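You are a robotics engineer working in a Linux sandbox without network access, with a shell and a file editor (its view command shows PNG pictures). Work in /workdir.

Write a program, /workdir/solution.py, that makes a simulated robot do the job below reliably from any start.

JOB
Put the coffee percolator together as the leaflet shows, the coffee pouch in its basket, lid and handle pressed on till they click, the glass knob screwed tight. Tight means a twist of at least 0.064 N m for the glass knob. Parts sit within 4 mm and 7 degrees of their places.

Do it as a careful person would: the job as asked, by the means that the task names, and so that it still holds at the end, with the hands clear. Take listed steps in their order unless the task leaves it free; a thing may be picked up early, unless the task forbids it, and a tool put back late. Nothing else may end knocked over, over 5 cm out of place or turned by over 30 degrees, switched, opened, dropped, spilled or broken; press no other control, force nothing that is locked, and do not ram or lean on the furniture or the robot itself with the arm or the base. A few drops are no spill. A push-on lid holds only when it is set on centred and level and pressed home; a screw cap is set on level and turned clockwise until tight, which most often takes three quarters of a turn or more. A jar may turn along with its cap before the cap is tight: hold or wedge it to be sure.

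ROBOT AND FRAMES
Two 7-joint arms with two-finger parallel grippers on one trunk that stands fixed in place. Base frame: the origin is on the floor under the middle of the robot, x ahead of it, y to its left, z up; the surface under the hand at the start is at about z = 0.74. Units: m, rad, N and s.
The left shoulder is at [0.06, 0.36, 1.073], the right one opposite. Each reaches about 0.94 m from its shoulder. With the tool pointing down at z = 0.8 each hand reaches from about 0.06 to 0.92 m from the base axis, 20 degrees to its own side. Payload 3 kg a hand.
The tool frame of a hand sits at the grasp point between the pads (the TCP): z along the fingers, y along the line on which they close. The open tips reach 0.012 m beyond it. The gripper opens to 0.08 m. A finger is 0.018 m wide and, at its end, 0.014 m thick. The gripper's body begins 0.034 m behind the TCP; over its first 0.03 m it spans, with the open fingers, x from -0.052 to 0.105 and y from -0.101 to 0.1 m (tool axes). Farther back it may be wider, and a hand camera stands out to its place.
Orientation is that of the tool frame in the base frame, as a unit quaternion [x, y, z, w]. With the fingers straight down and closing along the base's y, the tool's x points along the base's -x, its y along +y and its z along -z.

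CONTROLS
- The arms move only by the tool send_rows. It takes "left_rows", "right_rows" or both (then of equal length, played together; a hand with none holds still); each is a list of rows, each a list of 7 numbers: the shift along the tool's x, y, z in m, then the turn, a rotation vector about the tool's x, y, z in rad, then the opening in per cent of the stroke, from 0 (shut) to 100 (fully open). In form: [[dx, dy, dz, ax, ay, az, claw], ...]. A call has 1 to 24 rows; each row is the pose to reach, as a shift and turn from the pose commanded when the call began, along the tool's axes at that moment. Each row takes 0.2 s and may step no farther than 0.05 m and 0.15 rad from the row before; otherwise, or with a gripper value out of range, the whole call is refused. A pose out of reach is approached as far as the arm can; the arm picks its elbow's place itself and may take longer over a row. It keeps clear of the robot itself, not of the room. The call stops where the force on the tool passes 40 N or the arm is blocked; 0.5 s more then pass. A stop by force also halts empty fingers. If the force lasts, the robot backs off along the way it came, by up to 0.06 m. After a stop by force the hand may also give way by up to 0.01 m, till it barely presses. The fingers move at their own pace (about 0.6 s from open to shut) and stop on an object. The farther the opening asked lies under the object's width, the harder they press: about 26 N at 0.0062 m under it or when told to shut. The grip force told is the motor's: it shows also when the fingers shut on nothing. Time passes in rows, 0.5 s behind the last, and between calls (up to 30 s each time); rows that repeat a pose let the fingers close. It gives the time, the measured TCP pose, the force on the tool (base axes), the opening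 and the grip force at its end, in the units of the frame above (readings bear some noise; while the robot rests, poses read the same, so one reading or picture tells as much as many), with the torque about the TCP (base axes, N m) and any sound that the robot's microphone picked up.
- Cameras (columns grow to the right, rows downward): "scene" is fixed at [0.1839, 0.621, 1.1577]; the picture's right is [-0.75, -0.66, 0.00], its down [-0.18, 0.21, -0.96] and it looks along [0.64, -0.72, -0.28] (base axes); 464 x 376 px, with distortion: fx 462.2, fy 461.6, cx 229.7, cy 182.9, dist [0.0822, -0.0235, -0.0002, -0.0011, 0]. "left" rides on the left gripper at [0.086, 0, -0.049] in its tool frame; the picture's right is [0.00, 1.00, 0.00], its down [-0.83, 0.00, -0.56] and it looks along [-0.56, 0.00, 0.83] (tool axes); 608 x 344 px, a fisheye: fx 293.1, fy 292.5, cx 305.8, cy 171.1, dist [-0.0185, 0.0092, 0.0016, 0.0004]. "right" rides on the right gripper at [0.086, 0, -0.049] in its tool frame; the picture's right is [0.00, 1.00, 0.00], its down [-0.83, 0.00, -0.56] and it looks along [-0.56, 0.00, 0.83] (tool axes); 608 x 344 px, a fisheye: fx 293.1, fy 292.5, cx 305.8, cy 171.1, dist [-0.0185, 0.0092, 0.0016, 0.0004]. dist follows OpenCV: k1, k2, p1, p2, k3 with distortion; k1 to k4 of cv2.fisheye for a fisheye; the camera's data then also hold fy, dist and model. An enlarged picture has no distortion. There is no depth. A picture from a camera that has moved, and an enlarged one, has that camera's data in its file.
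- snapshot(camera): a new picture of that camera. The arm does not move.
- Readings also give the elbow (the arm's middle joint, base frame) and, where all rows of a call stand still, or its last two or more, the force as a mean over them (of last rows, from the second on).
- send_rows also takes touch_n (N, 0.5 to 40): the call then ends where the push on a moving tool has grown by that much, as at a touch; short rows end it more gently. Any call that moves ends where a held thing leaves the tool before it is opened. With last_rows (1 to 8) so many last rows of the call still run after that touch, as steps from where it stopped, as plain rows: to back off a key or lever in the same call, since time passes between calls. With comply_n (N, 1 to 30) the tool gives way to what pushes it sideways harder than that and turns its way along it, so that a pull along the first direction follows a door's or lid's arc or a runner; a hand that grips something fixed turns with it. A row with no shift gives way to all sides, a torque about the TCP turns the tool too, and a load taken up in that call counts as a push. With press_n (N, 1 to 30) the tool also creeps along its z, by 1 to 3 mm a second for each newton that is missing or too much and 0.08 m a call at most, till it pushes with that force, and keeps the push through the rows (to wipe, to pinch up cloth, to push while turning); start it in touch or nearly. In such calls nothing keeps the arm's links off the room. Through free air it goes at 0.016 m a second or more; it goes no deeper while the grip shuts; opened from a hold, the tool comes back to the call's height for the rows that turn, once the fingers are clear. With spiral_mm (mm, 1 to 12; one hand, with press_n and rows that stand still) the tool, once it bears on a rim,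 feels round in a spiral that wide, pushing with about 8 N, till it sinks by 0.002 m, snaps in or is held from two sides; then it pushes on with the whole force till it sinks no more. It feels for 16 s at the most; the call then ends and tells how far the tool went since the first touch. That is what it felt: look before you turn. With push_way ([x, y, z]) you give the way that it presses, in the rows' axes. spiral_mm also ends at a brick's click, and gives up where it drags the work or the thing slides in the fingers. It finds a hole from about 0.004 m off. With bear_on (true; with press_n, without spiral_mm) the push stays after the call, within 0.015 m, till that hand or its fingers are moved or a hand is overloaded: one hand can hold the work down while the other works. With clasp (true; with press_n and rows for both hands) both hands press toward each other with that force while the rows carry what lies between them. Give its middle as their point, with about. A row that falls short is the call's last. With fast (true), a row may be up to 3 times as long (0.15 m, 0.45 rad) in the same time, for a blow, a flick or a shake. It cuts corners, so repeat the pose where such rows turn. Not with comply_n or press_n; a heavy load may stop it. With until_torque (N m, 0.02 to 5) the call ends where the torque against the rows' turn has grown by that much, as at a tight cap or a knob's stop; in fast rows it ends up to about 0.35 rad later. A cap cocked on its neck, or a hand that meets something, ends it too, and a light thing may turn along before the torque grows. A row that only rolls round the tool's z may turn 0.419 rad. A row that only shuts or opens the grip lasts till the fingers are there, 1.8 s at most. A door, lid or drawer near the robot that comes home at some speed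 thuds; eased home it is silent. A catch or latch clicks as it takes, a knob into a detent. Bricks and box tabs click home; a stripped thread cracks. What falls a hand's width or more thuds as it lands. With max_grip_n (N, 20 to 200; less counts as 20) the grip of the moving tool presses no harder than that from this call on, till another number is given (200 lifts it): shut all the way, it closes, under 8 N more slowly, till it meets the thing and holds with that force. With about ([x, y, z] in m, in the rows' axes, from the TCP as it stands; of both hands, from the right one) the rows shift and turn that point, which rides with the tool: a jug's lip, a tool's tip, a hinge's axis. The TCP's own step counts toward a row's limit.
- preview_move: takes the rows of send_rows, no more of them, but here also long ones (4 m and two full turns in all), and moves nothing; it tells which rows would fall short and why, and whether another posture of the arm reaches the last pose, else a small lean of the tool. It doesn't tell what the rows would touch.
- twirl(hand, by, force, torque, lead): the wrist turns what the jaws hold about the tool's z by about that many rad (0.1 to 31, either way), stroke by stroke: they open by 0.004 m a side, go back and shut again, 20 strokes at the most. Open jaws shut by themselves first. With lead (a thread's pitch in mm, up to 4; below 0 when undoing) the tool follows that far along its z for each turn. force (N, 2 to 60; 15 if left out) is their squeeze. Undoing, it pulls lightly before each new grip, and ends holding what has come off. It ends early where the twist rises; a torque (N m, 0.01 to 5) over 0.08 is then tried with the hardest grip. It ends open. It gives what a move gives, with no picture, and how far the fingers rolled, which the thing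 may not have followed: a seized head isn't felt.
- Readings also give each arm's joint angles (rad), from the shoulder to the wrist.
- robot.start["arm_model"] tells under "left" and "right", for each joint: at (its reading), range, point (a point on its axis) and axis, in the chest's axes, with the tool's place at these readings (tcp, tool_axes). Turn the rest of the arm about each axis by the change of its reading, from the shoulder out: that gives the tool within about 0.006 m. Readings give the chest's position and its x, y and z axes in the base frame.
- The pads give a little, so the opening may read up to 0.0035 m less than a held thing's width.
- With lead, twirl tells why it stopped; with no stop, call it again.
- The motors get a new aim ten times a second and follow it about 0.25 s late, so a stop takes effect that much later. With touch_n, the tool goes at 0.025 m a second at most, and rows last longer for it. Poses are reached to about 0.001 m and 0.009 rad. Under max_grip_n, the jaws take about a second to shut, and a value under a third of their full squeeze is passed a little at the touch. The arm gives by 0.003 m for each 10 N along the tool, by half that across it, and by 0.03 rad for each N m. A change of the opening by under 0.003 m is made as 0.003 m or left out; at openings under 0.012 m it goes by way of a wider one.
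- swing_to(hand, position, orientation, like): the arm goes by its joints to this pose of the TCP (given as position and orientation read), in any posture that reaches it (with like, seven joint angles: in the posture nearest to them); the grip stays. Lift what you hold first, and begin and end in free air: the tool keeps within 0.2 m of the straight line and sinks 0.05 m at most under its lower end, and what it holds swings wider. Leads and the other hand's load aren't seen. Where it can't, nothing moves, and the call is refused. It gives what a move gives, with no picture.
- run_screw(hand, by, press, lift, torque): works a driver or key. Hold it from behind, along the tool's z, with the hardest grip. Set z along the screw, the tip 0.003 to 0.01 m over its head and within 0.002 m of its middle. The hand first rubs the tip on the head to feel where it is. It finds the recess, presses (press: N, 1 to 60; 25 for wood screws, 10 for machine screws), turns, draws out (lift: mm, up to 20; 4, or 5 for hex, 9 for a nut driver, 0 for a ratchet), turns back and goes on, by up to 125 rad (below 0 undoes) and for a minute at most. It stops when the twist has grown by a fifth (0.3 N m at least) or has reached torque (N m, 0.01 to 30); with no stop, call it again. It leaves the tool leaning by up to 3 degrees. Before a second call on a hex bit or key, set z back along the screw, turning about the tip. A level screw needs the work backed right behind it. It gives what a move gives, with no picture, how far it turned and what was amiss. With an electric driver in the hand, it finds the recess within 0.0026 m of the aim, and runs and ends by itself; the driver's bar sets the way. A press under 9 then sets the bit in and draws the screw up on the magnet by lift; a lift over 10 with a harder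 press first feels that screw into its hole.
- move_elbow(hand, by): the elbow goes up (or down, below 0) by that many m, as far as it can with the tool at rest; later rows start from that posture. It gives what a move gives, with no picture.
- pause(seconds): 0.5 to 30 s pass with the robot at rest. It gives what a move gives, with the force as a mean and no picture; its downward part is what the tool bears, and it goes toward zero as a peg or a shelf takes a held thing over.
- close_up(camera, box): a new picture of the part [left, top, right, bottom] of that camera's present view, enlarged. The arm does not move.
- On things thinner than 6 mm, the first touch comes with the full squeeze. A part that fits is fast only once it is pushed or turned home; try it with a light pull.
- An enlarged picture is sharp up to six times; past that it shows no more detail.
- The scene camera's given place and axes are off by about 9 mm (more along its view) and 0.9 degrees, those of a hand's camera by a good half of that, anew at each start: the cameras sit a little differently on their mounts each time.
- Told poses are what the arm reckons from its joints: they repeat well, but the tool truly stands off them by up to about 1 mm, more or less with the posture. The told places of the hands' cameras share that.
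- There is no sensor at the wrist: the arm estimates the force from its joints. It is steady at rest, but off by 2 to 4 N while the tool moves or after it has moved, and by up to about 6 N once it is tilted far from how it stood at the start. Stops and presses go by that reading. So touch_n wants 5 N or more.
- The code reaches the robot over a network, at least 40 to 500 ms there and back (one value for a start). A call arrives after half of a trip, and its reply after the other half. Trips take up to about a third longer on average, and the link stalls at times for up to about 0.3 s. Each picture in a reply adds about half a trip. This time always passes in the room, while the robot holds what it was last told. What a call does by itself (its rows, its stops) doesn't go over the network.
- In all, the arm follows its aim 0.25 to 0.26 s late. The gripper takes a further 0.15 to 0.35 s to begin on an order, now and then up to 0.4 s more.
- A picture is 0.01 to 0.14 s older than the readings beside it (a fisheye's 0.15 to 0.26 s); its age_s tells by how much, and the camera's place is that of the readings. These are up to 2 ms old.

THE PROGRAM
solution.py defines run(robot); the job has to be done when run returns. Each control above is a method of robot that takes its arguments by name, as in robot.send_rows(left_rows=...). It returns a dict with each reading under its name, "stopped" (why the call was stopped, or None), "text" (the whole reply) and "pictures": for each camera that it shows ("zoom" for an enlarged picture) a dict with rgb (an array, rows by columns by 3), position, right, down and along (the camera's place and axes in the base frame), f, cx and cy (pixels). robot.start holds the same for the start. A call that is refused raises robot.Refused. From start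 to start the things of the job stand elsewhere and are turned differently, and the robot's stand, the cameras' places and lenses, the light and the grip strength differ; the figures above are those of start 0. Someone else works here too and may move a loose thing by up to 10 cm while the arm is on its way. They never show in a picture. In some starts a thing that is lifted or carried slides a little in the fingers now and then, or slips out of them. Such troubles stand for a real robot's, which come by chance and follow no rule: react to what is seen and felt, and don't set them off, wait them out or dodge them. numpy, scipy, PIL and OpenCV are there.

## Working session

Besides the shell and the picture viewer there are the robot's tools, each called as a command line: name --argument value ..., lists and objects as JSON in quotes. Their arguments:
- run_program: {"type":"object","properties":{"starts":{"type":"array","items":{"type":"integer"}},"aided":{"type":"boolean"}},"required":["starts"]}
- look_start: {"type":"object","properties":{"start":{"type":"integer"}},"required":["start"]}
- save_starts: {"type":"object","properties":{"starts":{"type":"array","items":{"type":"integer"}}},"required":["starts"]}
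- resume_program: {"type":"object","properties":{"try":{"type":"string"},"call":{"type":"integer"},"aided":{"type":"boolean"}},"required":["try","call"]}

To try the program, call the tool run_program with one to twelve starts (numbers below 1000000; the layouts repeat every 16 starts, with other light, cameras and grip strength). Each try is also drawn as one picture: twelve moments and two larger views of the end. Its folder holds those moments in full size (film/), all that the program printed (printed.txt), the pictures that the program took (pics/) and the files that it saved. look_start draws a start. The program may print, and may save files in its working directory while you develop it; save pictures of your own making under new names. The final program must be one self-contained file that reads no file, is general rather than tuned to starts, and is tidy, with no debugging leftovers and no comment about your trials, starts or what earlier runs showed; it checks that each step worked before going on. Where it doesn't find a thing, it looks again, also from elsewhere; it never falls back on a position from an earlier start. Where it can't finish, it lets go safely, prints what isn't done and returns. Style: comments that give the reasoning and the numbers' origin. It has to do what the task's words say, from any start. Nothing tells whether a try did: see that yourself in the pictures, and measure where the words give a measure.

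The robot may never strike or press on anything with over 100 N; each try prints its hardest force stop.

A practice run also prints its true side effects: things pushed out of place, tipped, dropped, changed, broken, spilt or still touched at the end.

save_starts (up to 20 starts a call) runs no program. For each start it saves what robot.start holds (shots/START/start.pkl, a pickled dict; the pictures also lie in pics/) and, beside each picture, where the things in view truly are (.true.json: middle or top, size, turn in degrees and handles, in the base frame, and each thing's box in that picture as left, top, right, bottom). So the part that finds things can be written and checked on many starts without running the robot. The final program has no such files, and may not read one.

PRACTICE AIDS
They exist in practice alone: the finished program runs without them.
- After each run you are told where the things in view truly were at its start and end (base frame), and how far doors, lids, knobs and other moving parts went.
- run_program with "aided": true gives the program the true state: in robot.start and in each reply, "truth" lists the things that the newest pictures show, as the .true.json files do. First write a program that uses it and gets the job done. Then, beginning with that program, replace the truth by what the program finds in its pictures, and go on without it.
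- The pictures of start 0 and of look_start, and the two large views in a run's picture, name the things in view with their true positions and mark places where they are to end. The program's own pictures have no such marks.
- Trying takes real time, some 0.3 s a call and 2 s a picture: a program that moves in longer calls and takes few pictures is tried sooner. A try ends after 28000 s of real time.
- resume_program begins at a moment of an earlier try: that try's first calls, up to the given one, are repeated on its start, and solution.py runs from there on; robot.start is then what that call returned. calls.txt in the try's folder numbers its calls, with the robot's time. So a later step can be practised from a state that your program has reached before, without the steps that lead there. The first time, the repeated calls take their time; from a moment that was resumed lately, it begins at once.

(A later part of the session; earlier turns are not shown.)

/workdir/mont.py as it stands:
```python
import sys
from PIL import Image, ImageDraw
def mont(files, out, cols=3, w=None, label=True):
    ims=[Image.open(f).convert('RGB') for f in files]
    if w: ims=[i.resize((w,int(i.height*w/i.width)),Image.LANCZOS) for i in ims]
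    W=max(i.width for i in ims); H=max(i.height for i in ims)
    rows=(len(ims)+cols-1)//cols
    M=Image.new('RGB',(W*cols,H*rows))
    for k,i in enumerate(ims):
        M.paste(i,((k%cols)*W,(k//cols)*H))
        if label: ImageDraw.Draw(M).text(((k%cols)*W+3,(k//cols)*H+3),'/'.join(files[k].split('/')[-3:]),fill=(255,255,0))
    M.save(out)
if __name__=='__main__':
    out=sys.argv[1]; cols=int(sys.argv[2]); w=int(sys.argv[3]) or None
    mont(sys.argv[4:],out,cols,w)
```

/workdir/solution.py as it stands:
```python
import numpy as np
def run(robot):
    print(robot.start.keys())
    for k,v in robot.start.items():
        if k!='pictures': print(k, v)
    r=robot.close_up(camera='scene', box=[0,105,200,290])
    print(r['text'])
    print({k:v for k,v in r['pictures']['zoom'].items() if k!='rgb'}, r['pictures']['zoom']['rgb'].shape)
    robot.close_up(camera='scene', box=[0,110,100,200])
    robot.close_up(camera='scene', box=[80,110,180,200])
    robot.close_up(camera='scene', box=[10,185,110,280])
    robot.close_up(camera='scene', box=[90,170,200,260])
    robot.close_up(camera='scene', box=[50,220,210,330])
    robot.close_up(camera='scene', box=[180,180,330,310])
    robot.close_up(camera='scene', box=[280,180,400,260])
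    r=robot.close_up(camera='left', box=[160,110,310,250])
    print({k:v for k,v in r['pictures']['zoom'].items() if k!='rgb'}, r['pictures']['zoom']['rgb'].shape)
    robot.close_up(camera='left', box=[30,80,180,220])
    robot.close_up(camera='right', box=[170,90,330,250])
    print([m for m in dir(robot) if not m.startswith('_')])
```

View /tmp/a.png

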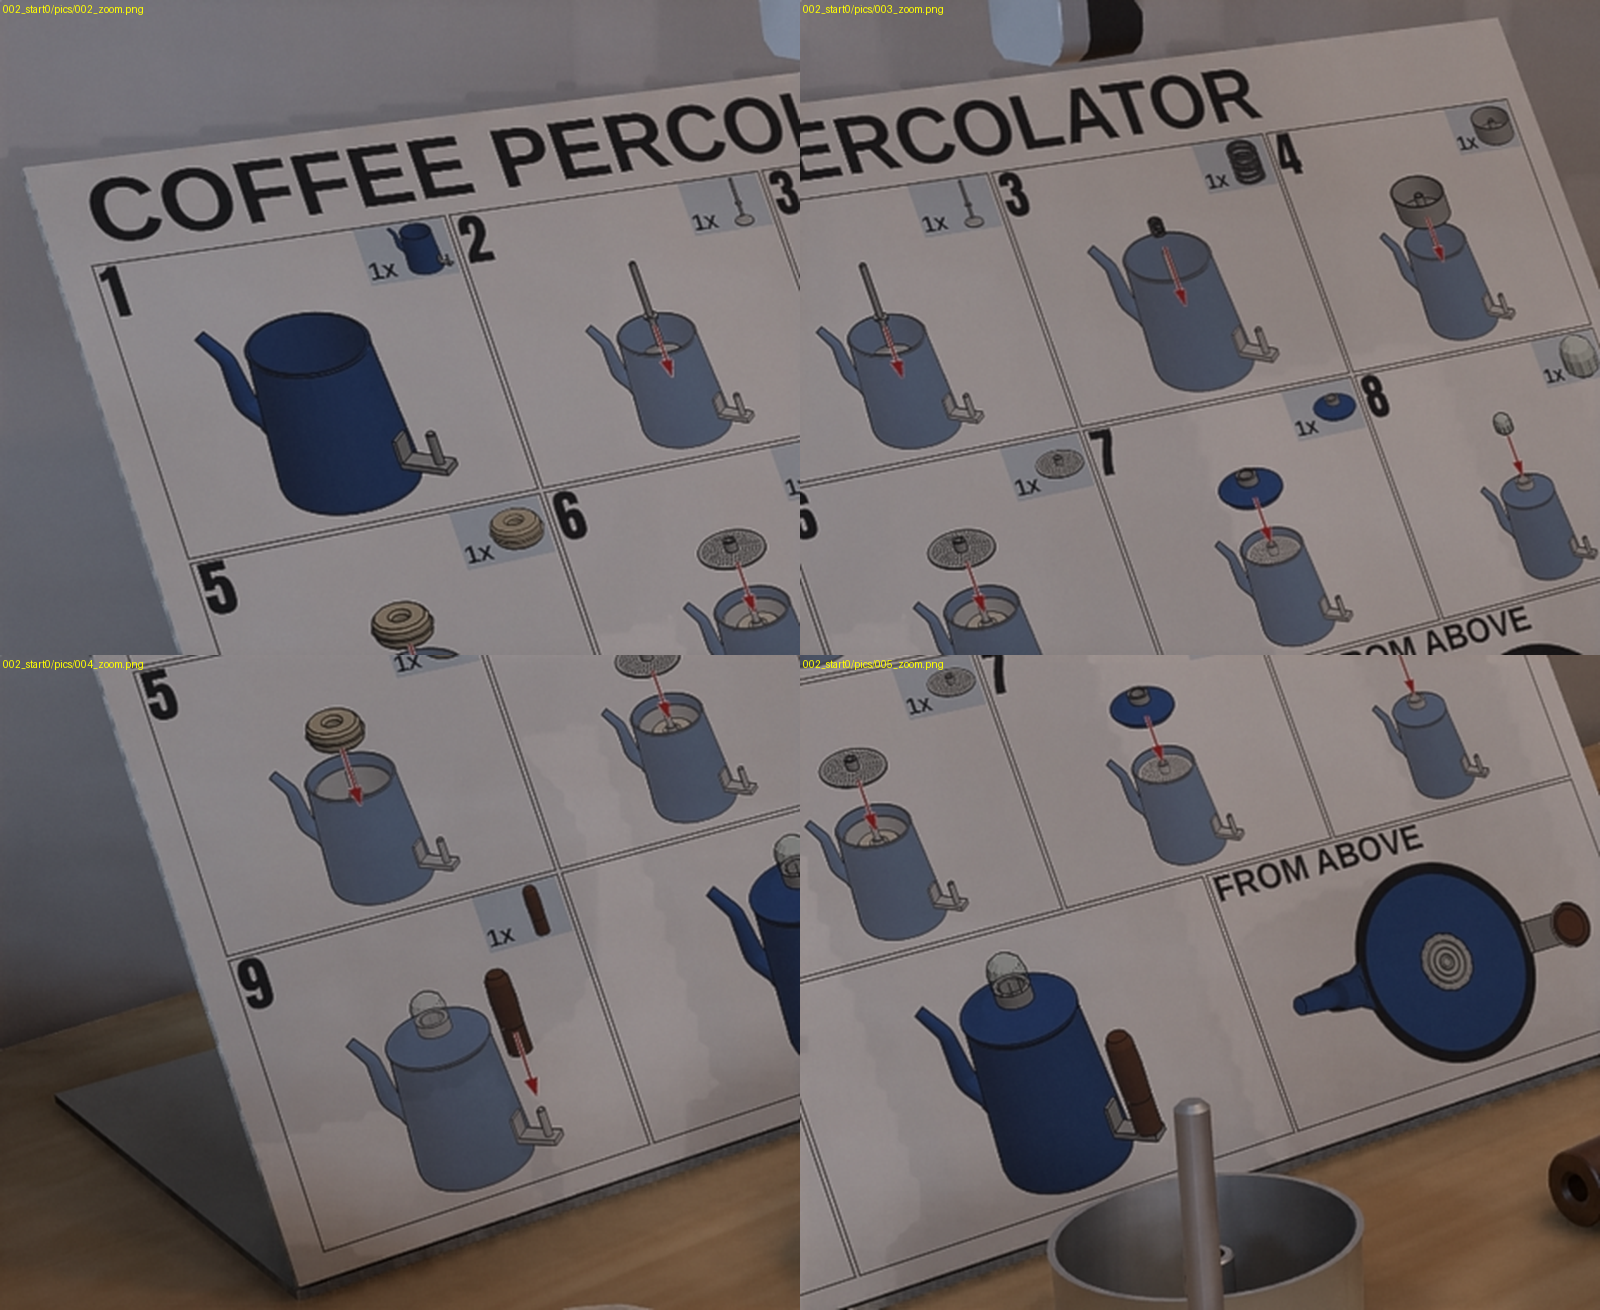

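View /tmp/b.png

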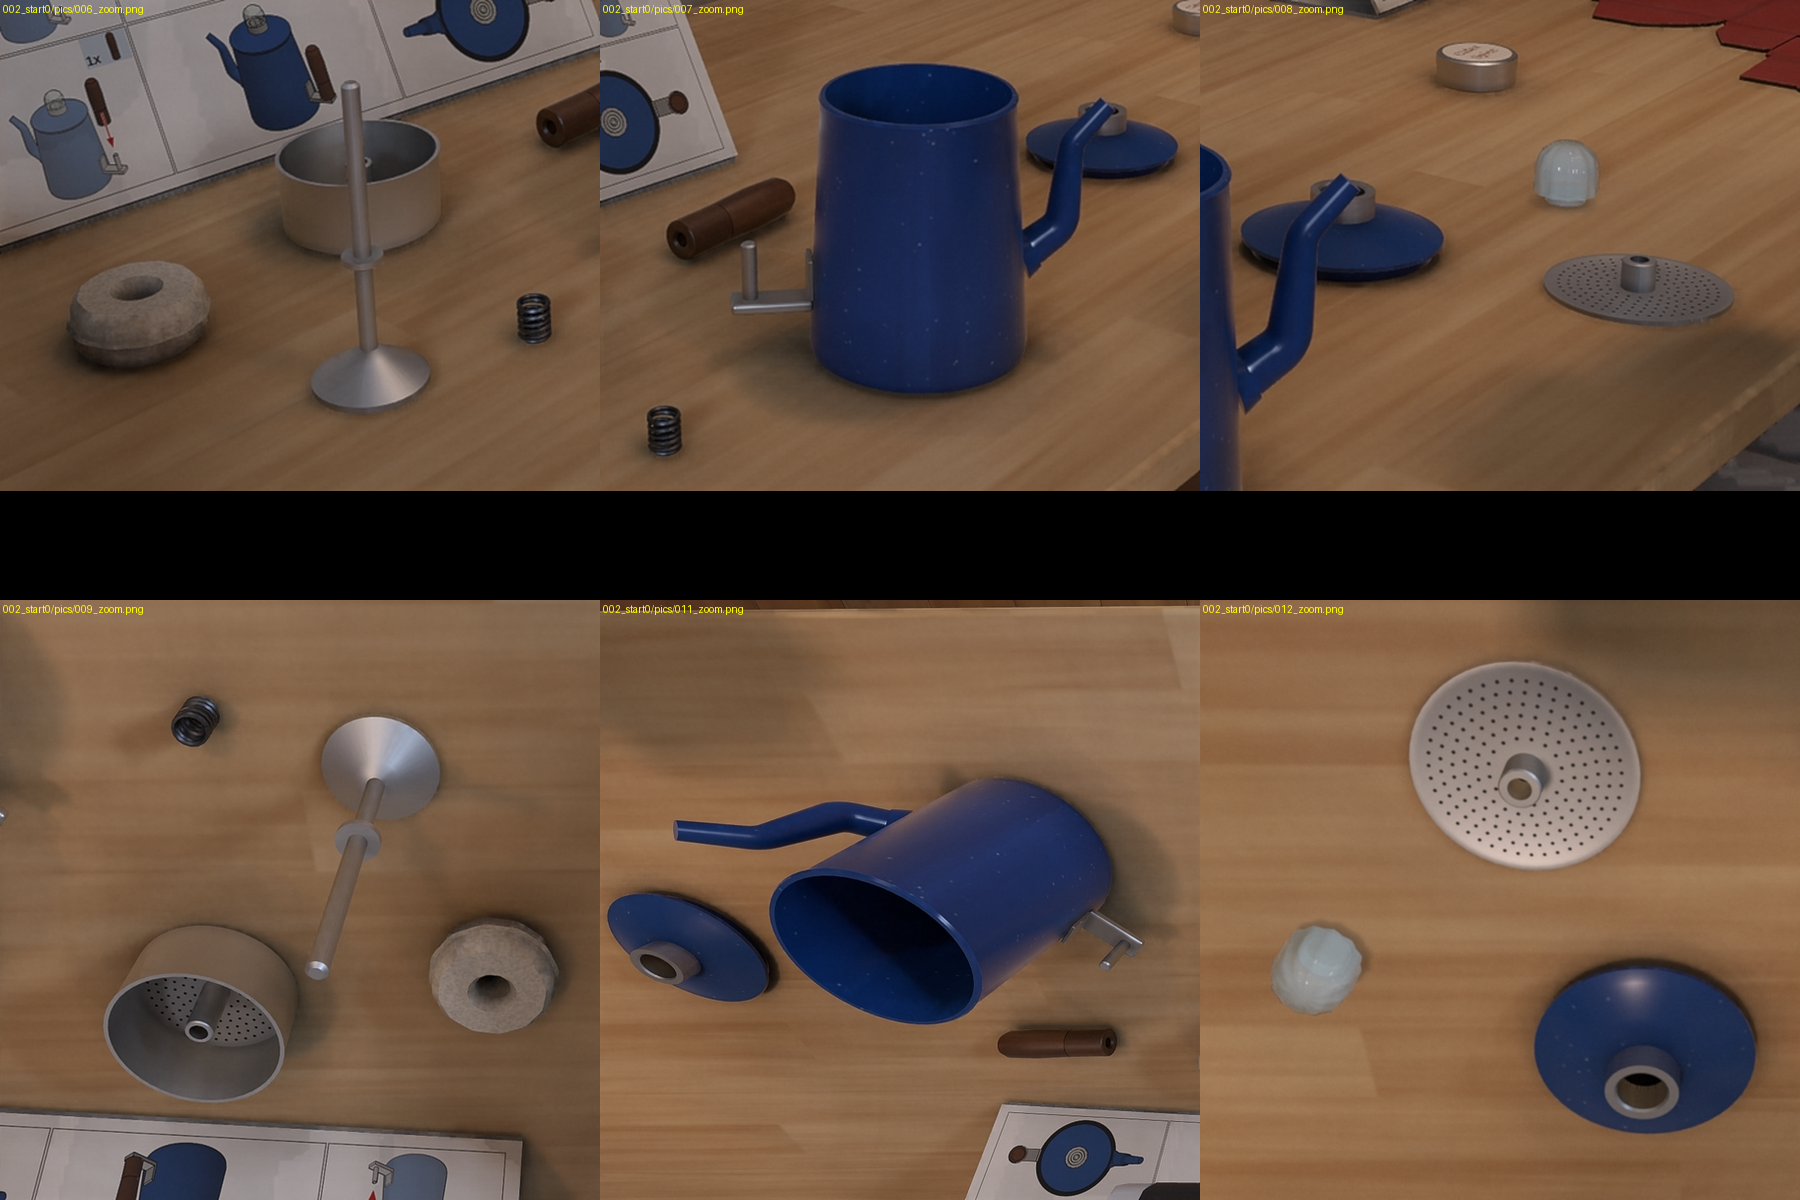

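```bash
cd /workdir; python3 mont.py /tmp/a.png 4 0 $(for i in $(seq 0 15); do echo shots/$i/pics/000_scene.png; done); python3 - <<'EOF'
import json,pickle,numpy as np
for s in range(16):
    T={}
    for c in ('scene','left','right'):
        for t in json.load(open(f'shots/{s}/pics/000_{c}.true.json'))['things']:
            T[t['name']]=t
    st=pickle.load(open(f'shots/{s}/start.pkl','rb'))
    print(s, st['left_position'], st['right_position'], st['pictures']['scene']['position'], st['chest position'], st['chest axes'])
    for n,t in T.items(): print('   ',n,t['centre'],t['size'],t['yaw'],t['tilt'],t['foot_top_z'])
EOF
```

```text
0 [0.5977, 0.3002, 1.1016] [0.5408, -0.2893, 1.0297] [0.1839 0.621  1.1577] [-0.0001, 0.0001, 1.0731] [[1.0, 0.0, 0.0], [0.0, 1.0, 0.0], [0.0, 0.0, 1.0]]
    percolator pot [0.68, -0.021, 0.809] [0.196, 0.112, 0.138] 46.0 0 [0.74, 0.878]
    pump stem [0.736, 0.21, 0.811] [0.052, 0.052, 0.142] 137.0 0 [0.74, 0.882]
    basket spring [0.709, 0.136, 0.749] [0.016, 0.016, 0.018] 103.0 0 [0.74, 0.758]
    coffee basket [0.864, 0.112, 0.76] [0.085, 0.085, 0.04] -179.0 0 [0.74, 0.78]
    coffee pouch [0.848, 0.255, 0.753] [0.06, 0.06, 0.026] 118.0 0 [0.74, 0.766]
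    spreader plate [0.619, -0.358, 0.748] [0.087, 0.087, 0.016] 165.0 0 [0.74, 0.756]
    percolator lid [0.758, -0.317, 0.756] [0.1, 0.1, 0.032] -27.0 0 [0.74, 0.772]
    glass knob [0.704, -0.452, 0.756] [0.032, 0.032, 0.033] 92.0 0 [0.74, 0.773]
    wooden handle [0.854, -0.064, 0.753] [0.026, 0.026, 0.091] 90.0 89 [0.739, 0.766]
1 [0.5489, 0.1802, 1.0827] [0.474, -0.243, 1.0998] [0.366  0.6477 1.1909] [0.0001, 0.0001, 1.0728] [[1.0, 0.0, 0.0], [0.0, 1.0, 0.0], [0.0, 0.0, 1.0]]
    percolator pot [0.771, -0.012, 0.809] [0.196, 0.112, 0.138] -47.0 0 [0.74, 0.878]
    pump stem [0.598, 0.026, 0.811] [0.052, 0.052, 0.142] -23.0 0 [0.74, 0.882]
    basket spring [0.733, 0.147, 0.749] [0.016, 0.016, 0.018] -54.0 0 [0.74, 0.758]
    coffee basket [0.619, 0.191, 0.76] [0.085, 0.085, 0.04] 45.0 0 [0.74, 0.78]
    coffee pouch [0.847, 0.199, 0.753] [0.06, 0.06, 0.026] 144.0 0 [0.74, 0.766]
    spreader plate [0.721, -0.269, 0.748] [0.087, 0.087, 0.016] 118.0 0 [0.74, 0.756]
    percolator lid [0.902, -0.393, 0.756] [0.1, 0.1, 0.032] 2.0 0 [0.74, 0.772]
    glass knob [0.736, -0.395, 0.756] [0.032, 0.032, 0.033] 19.0 0 [0.74, 0.773]
    wooden handle [0.618, -0.224, 0.753] [0.026, 0.026, 0.091] 80.0 89 [0.739, 0.766]
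2 [0.539, 0.1261, 1.0657] [0.4371, -0.3133, 1.0717] [ 0.2381 -0.8094  1.2675] [0.0, 0.0001, 1.0728] [[1.0, 0.0, 0.0], [0.0, 1.0, 0.0], [0.0, 0.0, 1.0]]
    percolator pot [0.695, -0.063, 0.809] [0.196, 0.112, 0.138] -7.0 0 [0.74, 0.878]
    pump stem [0.767, 0.091, 0.811] [0.052, 0.052, 0.142] -100.0 0 [0.74, 0.882]
    basket spring [0.845, -0.007, 0.749] [0.016, 0.016, 0.018] -70.0 0 [0.74, 0.758]
    coffee basket [0.691, 0.241, 0.76] [0.085, 0.085, 0.04] -136.0 0 [0.74, 0.78]
    coffee pouch [0.606, 0.067, 0.753] [0.06, 0.06, 0.026] -77.0 0 [0.74, 0.766]
    spreader plate [0.807, -0.446, 0.748] [0.087, 0.087, 0.016] 122.0 0 [0.74, 0.756]
    percolator lid [0.812, -0.249, 0.756] [0.1, 0.1, 0.032] 86.0 0 [0.74, 0.772]
    glass knob [0.712, -0.261, 0.756] [0.032, 0.032, 0.033] 53.0 0 [0.74, 0.773]
    wooden handle [0.616, -0.388, 0.753] [0.026, 0.026, 0.091] -23.0 89 [0.739, 0.766]
3 [0.5815, 0.1785, 1.1044] [0.6197, -0.2769, 1.1095] [0.2391 0.5761 1.2914] [0.0001, 0.0001, 1.073] [[1.0, 0.0, 0.0], [0.0, 1.0, 0.0], [0.0, 0.0, 1.0]]
    percolator pot [0.779, 0.019, 0.809] [0.196, 0.112, 0.138] 57.0 0 [0.74, 0.878]
    pump stem [0.604, -0.047, 0.811] [0.052, 0.052, 0.142] 18.0 0 [0.74, 0.882]
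    basket spring [0.625, 0.034, 0.749] [0.016, 0.016, 0.018] -47.0 0 [0.74, 0.758]
    coffee basket [0.629, 0.247, 0.76] [0.085, 0.085, 0.04] -44.0 0 [0.74, 0.78]
    coffee pouch [0.795, 0.218, 0.753] [0.06, 0.06, 0.026] 143.0 0 [0.74, 0.766]
    spreader plate [0.705, -0.161, 0.748] [0.087, 0.087, 0.016] -9.0 0 [0.74, 0.756]
    percolator lid [0.762, -0.299, 0.756] [0.1, 0.1, 0.032] -98.0 0 [0.74, 0.772]
    glass knob [0.896, -0.346, 0.756] [0.032, 0.032, 0.033] 52.0 0 [0.74, 0.773]
    wooden handle [0.707, -0.429, 0.753] [0.026, 0.026, 0.091] -19.0 89 [0.739, 0.766]
4 [0.4083, 0.0476, 1.1139] [0.4125, -0.4457, 1.1241] [ 0.1601 -0.8979  1.1305] [0.0001, 0.0001, 1.073] [[1.0, 0.0, 0.0], [0.0, 1.0, 0.0], [0.0, 0.0, 1.0]]
    percolator pot [0.781, -0.215, 0.809] [0.196, 0.112, 0.138] -10.0 0 [0.74, 0.878]
    pump stem [0.863, 0.062, 0.811] [0.052, 0.052, 0.142] -56.0 0 [0.74, 0.882]
    basket spring [0.59, -0.131, 0.749] [0.016, 0.016, 0.018] -64.0 0 [0.74, 0.758]
    coffee basket [0.747, 0.126, 0.76] [0.085, 0.085, 0.04] 137.0 0 [0.74, 0.78]
    coffee pouch [0.663, -0.021, 0.753] [0.06, 0.06, 0.026] -105.0 0 [0.74, 0.766]
    spreader plate [0.595, -0.246, 0.748] [0.087, 0.087, 0.016] 136.0 0 [0.74, 0.756]
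    percolator lid [0.742, -0.4, 0.756] [0.1, 0.1, 0.032] -24.0 0 [0.74, 0.772]
    glass knob [0.746, -0.534, 0.756] [0.032, 0.032, 0.033] -154.0 0 [0.74, 0.773]
    wooden handle [0.616, -0.552, 0.753] [0.026, 0.026, 0.091] -5.0 89 [0.739, 0.766]
5 [0.4959, 0.1617, 1.1058] [0.5301, -0.3878, 1.0415] [0.097  0.9928 1.2464] [0.0, -0.0002, 1.0731] [[1.0, 0.0, 0.0], [0.0, 1.0, 0.0], [0.0, 0.0, 1.0]]
    percolator pot [0.789, -0.115, 0.809] [0.196, 0.112, 0.138] -93.0 0 [0.74, 0.878]
    pump stem [0.63, -0.112, 0.811] [0.052, 0.052, 0.142] -76.0 0 [0.74, 0.882]
    basket spring [0.8, 0.018, 0.749] [0.016, 0.016, 0.018] 2.0 0 [0.74, 0.758]
    coffee basket [0.681, 0.313, 0.76] [0.085, 0.085, 0.04] -149.0 0 [0.74, 0.78]
    coffee pouch [0.751, 0.169, 0.753] [0.06, 0.06, 0.026] -146.0 0 [0.74, 0.766]
    spreader plate [0.671, -0.335, 0.748] [0.087, 0.087, 0.016] 2.0 0 [0.74, 0.756]
    percolator lid [0.797, -0.354, 0.756] [0.1, 0.1, 0.032] -89.0 0 [0.74, 0.772]
    glass knob [0.69, -0.471, 0.756] [0.032, 0.032, 0.033] 88.0 0 [0.74, 0.773]
    wooden handle [0.634, -0.219, 0.753] [0.026, 0.026, 0.091] -49.0 89 [0.739, 0.766]
6 [0.4615, 0.2294, 1.0484] [0.5652, -0.2782, 1.0656] [ 0.281  -0.8416  1.0682] [-0.0001, 0.0001, 1.0729] [[1.0, 0.0, 0.0], [0.0, 1.0, 0.0], [0.0, 0.0, 1.0]]
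    percolator pot [0.671, 0.03, 0.809] [0.196, 0.112, 0.138] 85.0 0 [0.74, 0.878]
    pump stem [0.792, -0.066, 0.811] [0.052, 0.052, 0.142] -2.0 0 [0.74, 0.882]
    basket spring [0.775, 0.097, 0.749] [0.016, 0.016, 0.018] 19.0 0 [0.74, 0.758]
    coffee basket [0.646, 0.275, 0.76] [0.085, 0.085, 0.04] 10.0 0 [0.74, 0.78]
    coffee pouch [0.762, 0.289, 0.753] [0.06, 0.06, 0.026] 131.0 0 [0.74, 0.766]
    spreader plate [0.669, -0.404, 0.748] [0.087, 0.087, 0.016] -159.0 0 [0.74, 0.756]
    percolator lid [0.743, -0.27, 0.756] [0.1, 0.1, 0.032] -96.0 0 [0.74, 0.772]
    glass knob [0.699, -0.148, 0.756] [0.032, 0.032, 0.033] -117.0 0 [0.74, 0.773]
    wooden handle [0.863, -0.189, 0.753] [0.026, 0.026, 0.091] -135.0 89 [0.739, 0.766]
7 [0.6035, 0.1467, 1.0481] [0.4985, -0.3116, 1.0267] [0.2054 0.5893 1.2238] [-0.0, -0.0, 1.0729] [[1.0, 0.0, 0.0], [0.0, 1.0, 0.0], [0.0, 0.0, 1.0]]
    percolator pot [0.782, -0.105, 0.809] [0.196, 0.112, 0.138] -79.0 0 [0.74, 0.878]
    pump stem [0.856, 0.126, 0.811] [0.052, 0.052, 0.142] -125.0 0 [0.74, 0.882]
    basket spring [0.722, 0.105, 0.749] [0.016, 0.016, 0.018] 158.0 0 [0.74, 0.758]
    coffee basket [0.704, 0.195, 0.76] [0.085, 0.085, 0.04] -118.0 0 [0.74, 0.78]
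    coffee pouch [0.602, 0.075, 0.753] [0.06, 0.06, 0.026] 88.0 0 [0.74, 0.766]
    spreader plate [0.781, -0.289, 0.748] [0.087, 0.087, 0.016] -136.0 0 [0.74, 0.756]
    percolator lid [0.735, -0.471, 0.756] [0.1, 0.1, 0.032] -158.0 0 [0.74, 0.772]
    glass knob [0.627, -0.324, 0.756] [0.032, 0.032, 0.033] 131.0 0 [0.74, 0.773]
    wooden handle [0.624, -0.14, 0.753] [0.026, 0.026, 0.091] -53.0 89 [0.739, 0.766]
8 [0.5838, 0.1069, 1.0864] [0.5051, -0.3436, 1.0533] [0.378  1.1    1.2967] [-0.0001, 0.0001, 1.073] [[1.0, 0.0, 0.0], [0.0, 1.0, 0.0], [0.0, 0.0, 1.0]]
    percolator pot [0.694, -0.003, 0.809] [0.196, 0.112, 0.138] -66.0 0 [0.74, 0.878]
    pump stem [0.793, 0.163, 0.811] [0.052, 0.052, 0.142] 123.0 0 [0.74, 0.882]
    basket spring [0.827, -0.158, 0.749] [0.016, 0.016, 0.018] -172.0 0 [0.74, 0.758]
    coffee basket [0.679, 0.17, 0.76] [0.085, 0.085, 0.04] -93.0 0 [0.74, 0.78]
    coffee pouch [0.841, 0.29, 0.753] [0.06, 0.06, 0.026] -142.0 0 [0.74, 0.766]
    spreader plate [0.629, -0.295, 0.748] [0.087, 0.087, 0.016] 71.0 0 [0.74, 0.756]
    percolator lid [0.796, -0.316, 0.756] [0.1, 0.1, 0.032] -66.0 0 [0.74, 0.772]
    glass knob [0.574, -0.155, 0.756] [0.032, 0.032, 0.033] -77.0 0 [0.74, 0.773]
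    wooden handle [0.737, -0.502, 0.753] [0.026, 0.026, 0.091] -33.0 89 [0.739, 0.766]
9 [0.5779, 0.2198, 1.0469] [0.6085, -0.2797, 1.0226] [0.3043 0.7053 1.1862] [0.0, 0.0002, 1.0731] [[1.0, 0.0, 0.0], [0.0, 1.0, 0.0], [0.0, 0.0, 1.0]]
    percolator pot [0.788, 0.045, 0.809] [0.196, 0.112, 0.138] -9.0 0 [0.74, 0.878]
    pump stem [0.828, -0.211, 0.811] [0.052, 0.052, 0.142] -37.0 0 [0.74, 0.882]
    basket spring [0.792, 0.174, 0.749] [0.016, 0.016, 0.018] -135.0 0 [0.74, 0.758]
    coffee basket [0.717, 0.289, 0.76] [0.085, 0.085, 0.04] -127.0 0 [0.74, 0.78]
    coffee pouch [0.622, 0.029, 0.753] [0.06, 0.06, 0.026] -172.0 0 [0.74, 0.766]
    spreader plate [0.617, -0.071, 0.748] [0.087, 0.087, 0.016] -87.0 0 [0.74, 0.756]
    percolator lid [0.67, -0.409, 0.756] [0.1, 0.1, 0.032] 93.0 0 [0.74, 0.772]
    glass knob [0.794, -0.382, 0.756] [0.032, 0.032, 0.033] -103.0 0 [0.74, 0.773]
    wooden handle [0.697, -0.196, 0.753] [0.026, 0.026, 0.091] 131.0 89 [0.739, 0.766]
10 [0.5765, 0.1453, 1.0668] [0.5162, -0.2156, 1.1191] [0.3634 0.6394 1.2316] [-0.0, 0.0001, 1.073] [[1.0, 0.0, 0.0], [0.0, 1.0, 0.0], [0.0, 0.0, 1.0]]
    percolator pot [0.77, -0.089, 0.809] [0.196, 0.112, 0.138] -21.0 0 [0.74, 0.878]
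    pump stem [0.667, 0.201, 0.811] [0.052, 0.052, 0.142] 175.0 0 [0.74, 0.882]
    basket spring [0.796, 0.277, 0.749] [0.016, 0.016, 0.018] -8.0 0 [0.74, 0.758]
    coffee basket [0.595, 0.006, 0.76] [0.085, 0.085, 0.04] -7.0 0 [0.74, 0.78]
    coffee pouch [0.774, 0.165, 0.753] [0.06, 0.06, 0.026] -74.0 0 [0.74, 0.766]
    spreader plate [0.601, -0.358, 0.748] [0.087, 0.087, 0.016] 35.0 0 [0.74, 0.756]
    percolator lid [0.741, -0.312, 0.756] [0.1, 0.1, 0.032] 13.0 0 [0.74, 0.772]
    glass knob [0.706, -0.439, 0.756] [0.032, 0.032, 0.033] 26.0 0 [0.74, 0.773]
    wooden handle [0.843, -0.36, 0.753] [0.026, 0.026, 0.091] -71.0 89 [0.739, 0.766]
11 [0.6252, 0.1809, 1.114] [0.53, -0.3945, 1.0265] [0.3339 0.6827 1.0885] [0.0, -0.0001, 1.073] [[1.0, 0.0, 0.0], [0.0, 1.0, 0.0], [0.0, 0.0, 1.0]]
    percolator pot [0.777, -0.155, 0.809] [0.196, 0.112, 0.138] -9.0 0 [0.74, 0.878]
    pump stem [0.851, 0.008, 0.811] [0.052, 0.052, 0.142] -28.0 0 [0.74, 0.882]
    basket spring [0.74, -0.023, 0.749] [0.016, 0.016, 0.018] -3.0 0 [0.74, 0.758]
    coffee basket [0.695, 0.085, 0.76] [0.085, 0.085, 0.04] -8.0 0 [0.74, 0.78]
    coffee pouch [0.706, 0.256, 0.753] [0.06, 0.06, 0.026] 151.0 0 [0.74, 0.766]
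    spreader plate [0.571, -0.196, 0.748] [0.087, 0.087, 0.016] -48.0 0 [0.74, 0.756]
    percolator lid [0.733, -0.318, 0.756] [0.1, 0.1, 0.032] -154.0 0 [0.74, 0.772]
    glass knob [0.861, -0.426, 0.756] [0.032, 0.032, 0.033] 158.0 0 [0.74, 0.773]
    wooden handle [0.695, -0.451, 0.753] [0.026, 0.026, 0.091] -102.0 89 [0.739, 0.766]
12 [0.4894, 0.1894, 1.0762] [0.5401, -0.1972, 1.1223] [0.1826 0.6959 1.0706] [-0.0001, 0.0001, 1.073] [[1.0, 0.0, 0.0], [0.0, 1.0, 0.0], [0.0, 0.0, 1.0]]
    percolator pot [0.688, -0.04, 0.809] [0.196, 0.112, 0.138] -155.0 0 [0.74, 0.878]
    pump stem [0.595, 0.155, 0.811] [0.052, 0.052, 0.142] -50.0 0 [0.74, 0.882]
    basket spring [0.626, 0.231, 0.749] [0.016, 0.016, 0.018] 160.0 0 [0.74, 0.758]
    coffee basket [0.758, 0.133, 0.76] [0.085, 0.085, 0.04] 94.0 0 [0.74, 0.78]
    coffee pouch [0.635, 0.335, 0.753] [0.06, 0.06, 0.026] -78.0 0 [0.74, 0.766]
    spreader plate [0.609, -0.261, 0.748] [0.087, 0.087, 0.016] -60.0 0 [0.74, 0.756]
    percolator lid [0.742, -0.259, 0.756] [0.1, 0.1, 0.032] 8.0 0 [0.74, 0.772]
    glass knob [0.828, -0.348, 0.756] [0.032, 0.032, 0.033] -91.0 0 [0.74, 0.773]
    wooden handle [0.571, -0.377, 0.753] [0.026, 0.026, 0.091] -91.0 89 [0.739, 0.766]
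13 [0.6059, 0.1306, 1.0678] [0.5323, -0.2978, 1.0842] [0.2425 0.6792 1.2218] [0.0001, 0.0001, 1.0729] [[1.0, 0.0, 0.0], [0.0, 1.0, 0.0], [0.0, 0.0, 1.0]]
    percolator pot [0.741, -0.049, 0.809] [0.196, 0.112, 0.138] 119.0 0 [0.74, 0.878]
    pump stem [0.751, 0.122, 0.811] [0.052, 0.052, 0.142] 140.0 0 [0.74, 0.882]
    basket spring [0.629, 0.168, 0.749] [0.016, 0.016, 0.018] -16.0 0 [0.74, 0.758]
    coffee basket [0.687, 0.298, 0.76] [0.085, 0.085, 0.04] -138.0 0 [0.74, 0.78]
    coffee pouch [0.872, 0.16, 0.753] [0.06, 0.06, 0.026] -165.0 0 [0.74, 0.766]
    spreader plate [0.642, -0.35, 0.748] [0.087, 0.087, 0.016] 174.0 0 [0.74, 0.756]
    percolator lid [0.797, -0.258, 0.756] [0.1, 0.1, 0.032] 176.0 0 [0.74, 0.772]
    glass knob [0.582, -0.098, 0.756] [0.032, 0.032, 0.033] -134.0 0 [0.74, 0.773]
    wooden handle [0.752, -0.383, 0.753] [0.026, 0.026, 0.091] -6.0 89 [0.739, 0.766]
14 [0.4928, 0.1453, 1.1209] [0.5268, -0.2445, 1.0249] [0.2772 0.6622 1.0849] [0.0001, 0.0001, 1.0729] [[1.0, 0.0, 0.0], [0.0, 1.0, 0.0], [0.0, 0.0, 1.0]]
    percolator pot [0.765, -0.029, 0.809] [0.196, 0.112, 0.138] -72.0 0 [0.74, 0.878]
    pump stem [0.606, -0.149, 0.811] [0.052, 0.052, 0.142] -22.0 0 [0.74, 0.882]
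    basket spring [0.845, 0.28, 0.749] [0.016, 0.016, 0.018] 140.0 0 [0.74, 0.758]
    coffee basket [0.67, 0.211, 0.76] [0.085, 0.085, 0.04] -153.0 0 [0.74, 0.78]
    coffee pouch [0.808, 0.178, 0.753] [0.06, 0.06, 0.026] -161.0 0 [0.74, 0.766]
    spreader plate [0.707, -0.311, 0.748] [0.087, 0.087, 0.016] 41.0 0 [0.74, 0.756]
    percolator lid [0.837, -0.339, 0.756] [0.1, 0.1, 0.032] -90.0 0 [0.74, 0.772]
    glass knob [0.697, -0.46, 0.756] [0.032, 0.032, 0.033] 6.0 0 [0.74, 0.773]
    wooden handle [0.796, -0.426, 0.753] [0.026, 0.026, 0.091] -36.0 89 [0.739, 0.766]
15 [0.6203, 0.1597, 1.0313] [0.4586, -0.3693, 1.065] [ 0.1629 -0.8107  1.1101] [0.0001, -0.0, 1.0732] [[1.0, 0.0, 0.0], [0.0, 1.0, 0.0], [0.0, 0.0, 1.0]]
    percolator pot [0.658, -0.363, 0.809] [0.196, 0.112, 0.138] 75.0 0 [0.74, 0.878]
    pump stem [0.792, 0.07, 0.811] [0.052, 0.052, 0.142] -55.0 0 [0.74, 0.882]
    basket spring [0.719, -0.024, 0.749] [0.016, 0.016, 0.018] 48.0 0 [0.74, 0.758]
    coffee basket [0.597, 0.127, 0.76] [0.085, 0.085, 0.04] -150.0 0 [0.74, 0.78]
    coffee pouch [0.648, 0.255, 0.753] [0.06, 0.06, 0.026] 82.0 0 [0.74, 0.766]
    spreader plate [0.823, -0.296, 0.748] [0.087, 0.087, 0.016] -110.0 0 [0.74, 0.756]
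    percolator lid [0.83, -0.447, 0.756] [0.1, 0.1, 0.032] -37.0 0 [0.74, 0.772]
    glass knob [0.737, -0.117, 0.756] [0.032, 0.032, 0.033] -11.0 0 [0.74, 0.773]
    wooden handle [0.855, -0.029, 0.753] [0.026, 0.026, 0.091] -143.0 89 [0.739, 0.766]
```

View /tmp/a.png

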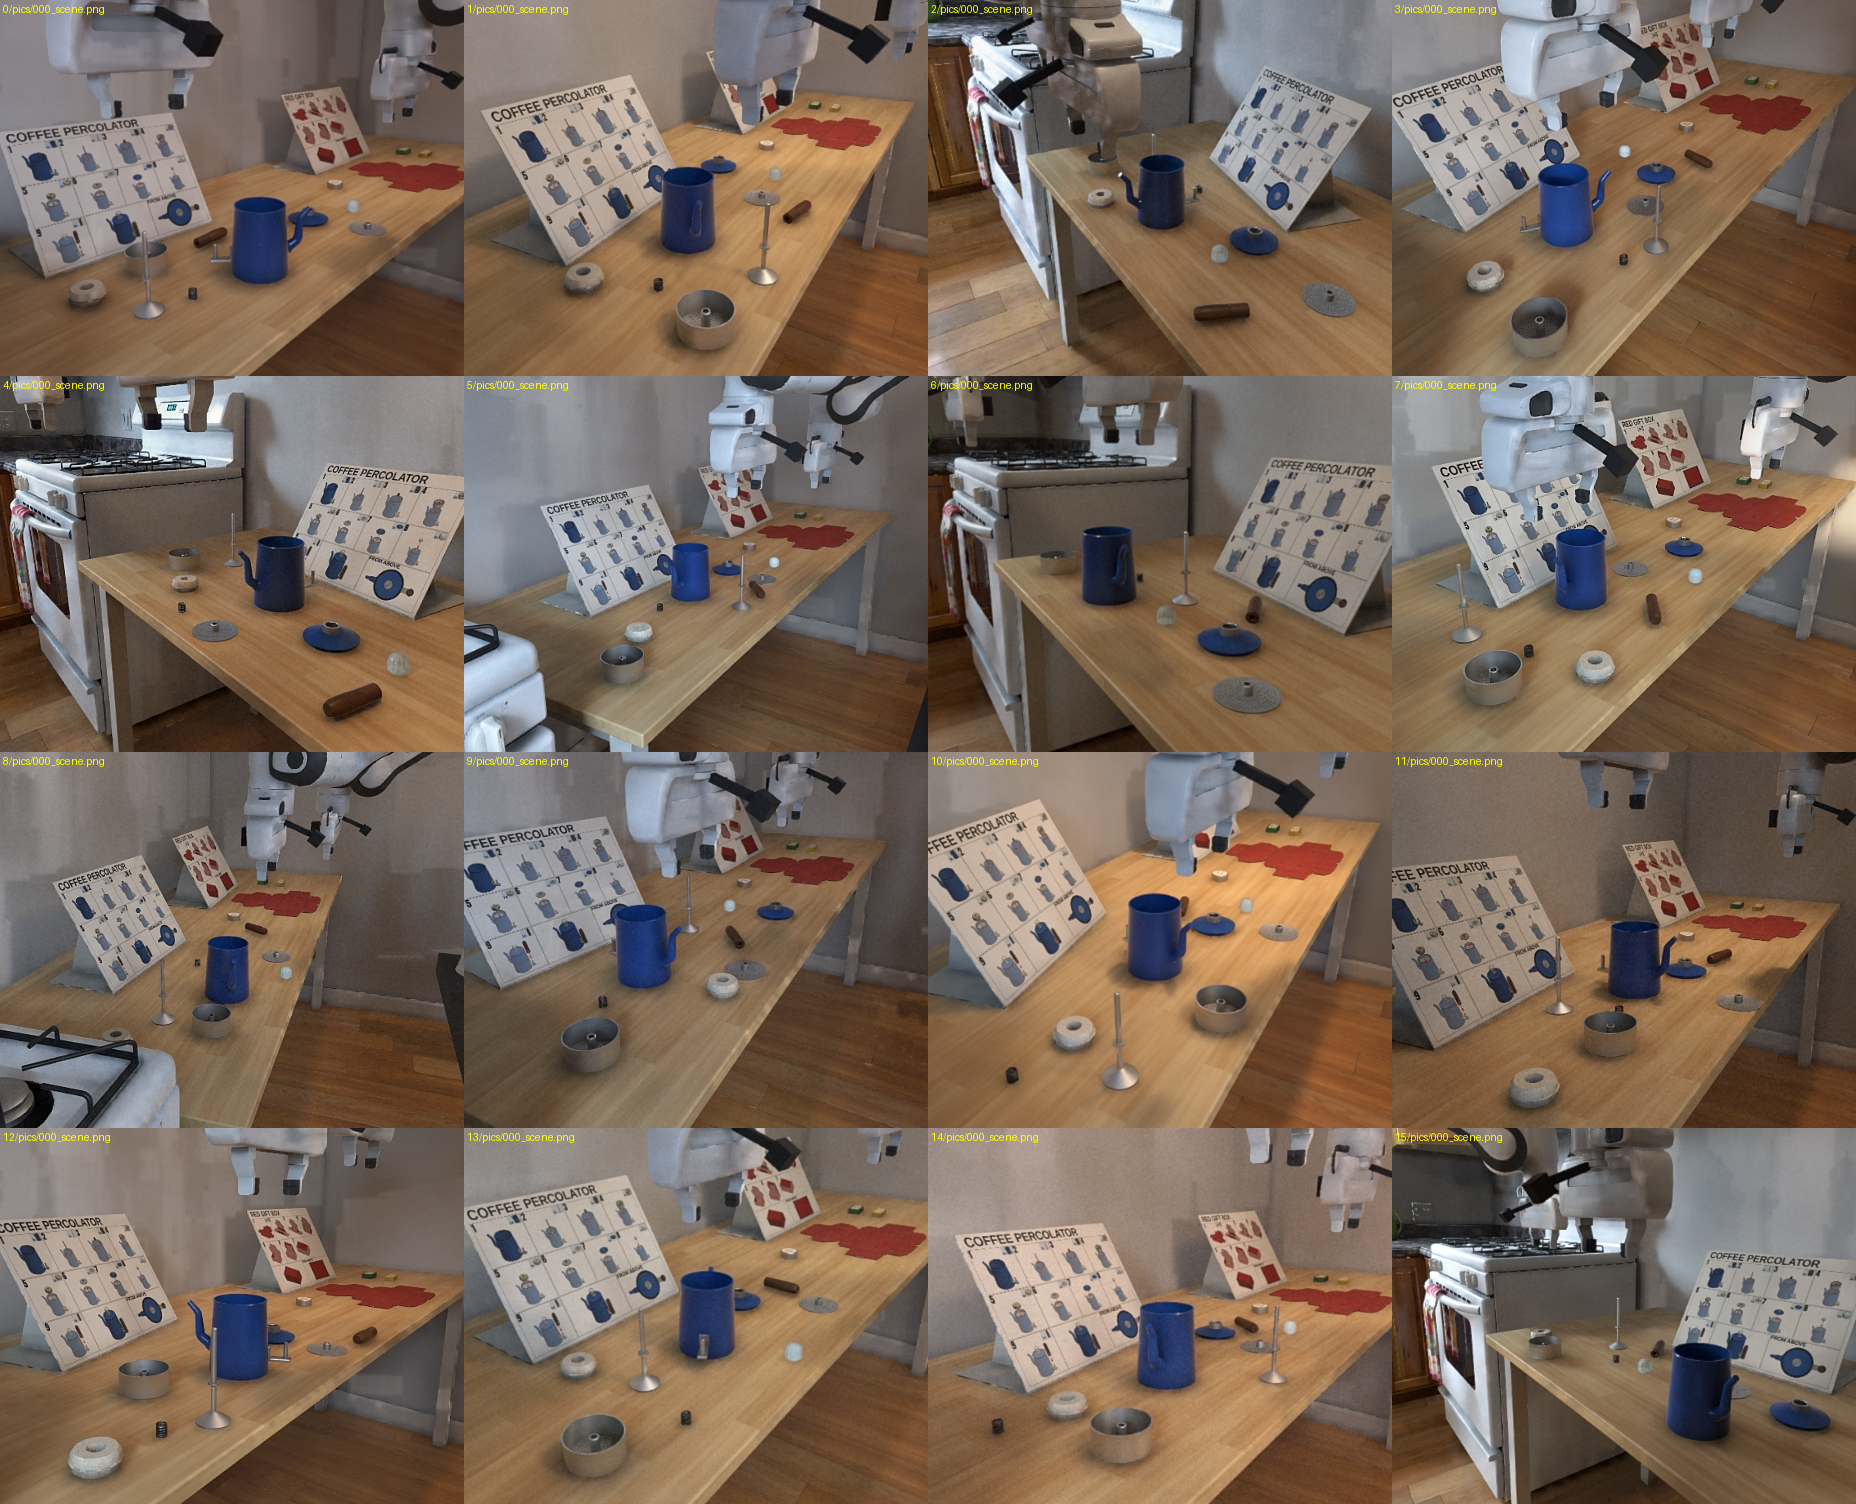

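```bash
mkdir -p /workdir/dev; cd /workdir/dev; cat > base0.py <<'EOF'
import numpy as np, cv2, pickle, time
from scipy.spatial.transform import Rotation as Rot
np.set_printoptions(precision=4, suppress=True, linewidth=160)
TABLE=0.74
def tool(yaw=0.,tilt=0.):
    # yaw 0: camera toward the robot. tilt>0: fingers lean away from the camera side
    return Rot.from_euler('z',yaw).as_matrix()@np.diag([-1.,1,-1])@Rot.from_euler('y',-tilt).as_matrix()
class Bot:
    def __init__(s,robot):
        s.r=robot; s.last=robot.start; s.claw={h:robot.start[h+'_width']/0.0008 for h in('left','right')}; s.log=[]; s.truth={}
        s.take(robot.start)
    def take(s,r):
        s.last=r
        for t in r.get('truth',[]) or []: s.truth[t['name']]=t
        return r
    def pose(s,h):
        return np.array(s.last[h+'_position']),Rot.from_quat(s.last[h+'_orientation']).as_matrix()
    def rows(s,h,p,R,step=0.04,astep=0.13,claw=None):
        p0,R0=s.pose(h)
        d=R0.T@(np.array(p)-p0); w=Rot.from_matrix(R0.T@R).as_rotvec()
        n=int(max(1,np.ceil(np.linalg.norm(d)/step),np.ceil(np.linalg.norm(w)/astep)))
        c=min(100,s.claw[h] if claw is None else claw)
        return [[*(d*k/n),*(w*k/n),c] for k in range(1,n+1)]
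    def move(s,h,p,R=None,step=0.04,astep=0.13,claw=None,**kw):
        if R is None: R=s.pose(h)[1]
        if claw is not None: s.claw[h]=claw
        while True:
            rows=s.rows(h,p,R,step,astep)
            r=s.take(s.r.send_rows(**{h+'_rows':[[float(x) for x in q] for q in rows[:24]]},**kw))
            if r['stopped']: print('stopped',r['stopped'])
            if len(rows)<=24 or r['stopped']: return r
    def fine(s,h,p,R,**kw):
        r=s.move(h,p,R,**kw)
        return s.move(h,p,R,**kw)
    def grip(s,h,width,**kw):
        s.claw[h]=min(100,width/0.0008)
        return s.take(s.r.send_rows(**{h+'_rows':[[0,0,0,0,0,0,s.claw[h]]]},**kw))
    def show(s,h,tag=''):
        r=s.last
        print(tag,r['clock'],r[h+'_position'],r[h+'_orientation'],'F',r[h+'_force'],'T',r[h+'_torque'],'w',r[h+'_width'],r[h+'_finger_force'],'|',r['text'].split('clock')[0][:300].replace('\n',' '), {k:v for k,v in r.items() if 'sound' in k})
    def snap(s,cam,tag=''):
        r=s.take(s.r.snapshot(camera=cam)); s.keep(tag,cam,r['pictures'][cam],r); return r['pictures'][cam]
    def keep(s,tag,cam,pic,r):
        s.log.append(dict(tag=tag,cam=cam,pic=pic,r={k:v for k,v in r.items() if k not in('pictures','text')}))
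    def zoom(s,cam,P,half,tag=''):
        st=s.r.start['pictures'][cam]
        if cam=='scene': pos=st['position']; A=np.array([st['right'],st['down'],st['along']])
        else:
            p,R=s.pose(cam); pos=p+R@[0.086,0,-0.049]; A=np.array([[0,1,0],[-0.8277,0,-0.5613],[-0.5613,0,0.8277]])@R.T
        v=A@(np.array(P)-pos); r=np.hypot(v[0],v[1]); th=np.arctan2(r,v[2]) if cam!='scene' else r/v[2]
        u=np.array([st['cx'],st['cy']])+st['f']*th*v[:2]/max(r,1e-9); hh=st['f']*half/np.linalg.norm(v)
        H,W=st['rgb'].shape[:2]
        box=[max(0,u[0]-hh),max(0,u[1]-hh),min(W,u[0]+hh),min(H,u[1]+hh)]
        r=s.take(s.r.close_up(camera=cam,box=[int(round(b)) for b in box])); s.keep(tag,cam,r['pictures']['zoom'],r); return r['pictures']['zoom']
    def save(s): pickle.dump(s.log,open('log.pkl','wb'))
    def at(s,name):
        for k,t in s.truth.items():
            if name in k: return np.array(t['centre'])
EOF
cat > e1.py <<'EOF'
def run(robot):
    b=Bot(robot)
    t=time.time()
    r=b.move('left',[0.6,0.15,1.0],tool(0)); print(r['text'], r['pictures'].keys(), time.time()-t)
    # right hand looks at the left gripper from the side and from behind
    r=b.move('right',[0.6,-0.2,0.98],tool(np.pi/2,0.9)); print(r['text'])
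    b.snap('right','grip side'); b.zoom('right',[0.6,0.15,1.06],0.14,'grip side')
    b.move('left',[0.6,0.15,1.0],tool(np.pi/2)); b.show('left')
    b.zoom('right',[0.6,0.15,1.08],0.16,'grip front'); b.zoom('right',[0.6,0.15,1.01],0.07,'grip front')
    b.grip('left',0.0); b.show('left'); b.zoom('right',[0.6,0.15,1.01],0.05,'grip front shut')
    b.grip('left',0.08)
    b.move('right',[0.55,-0.3,1.03],tool(0))
    b.move('left',[0.6,0.15,1.0],tool(0))
    pot=b.at('pot')
    b.move('left',[pot[0]+0.04,pot[1],1.0],tool(0,-0.2)); b.show('left')
    b.snap('left','pot in'); b.zoom('left',[pot[0],pot[1],0.8],0.075,'pot in')
    b.move('left',[0.6,0.25,1.0],tool(0))
    b.save()
EOF
cat base0.py e1.py > ../solution.py
```

```text
(no output)
```

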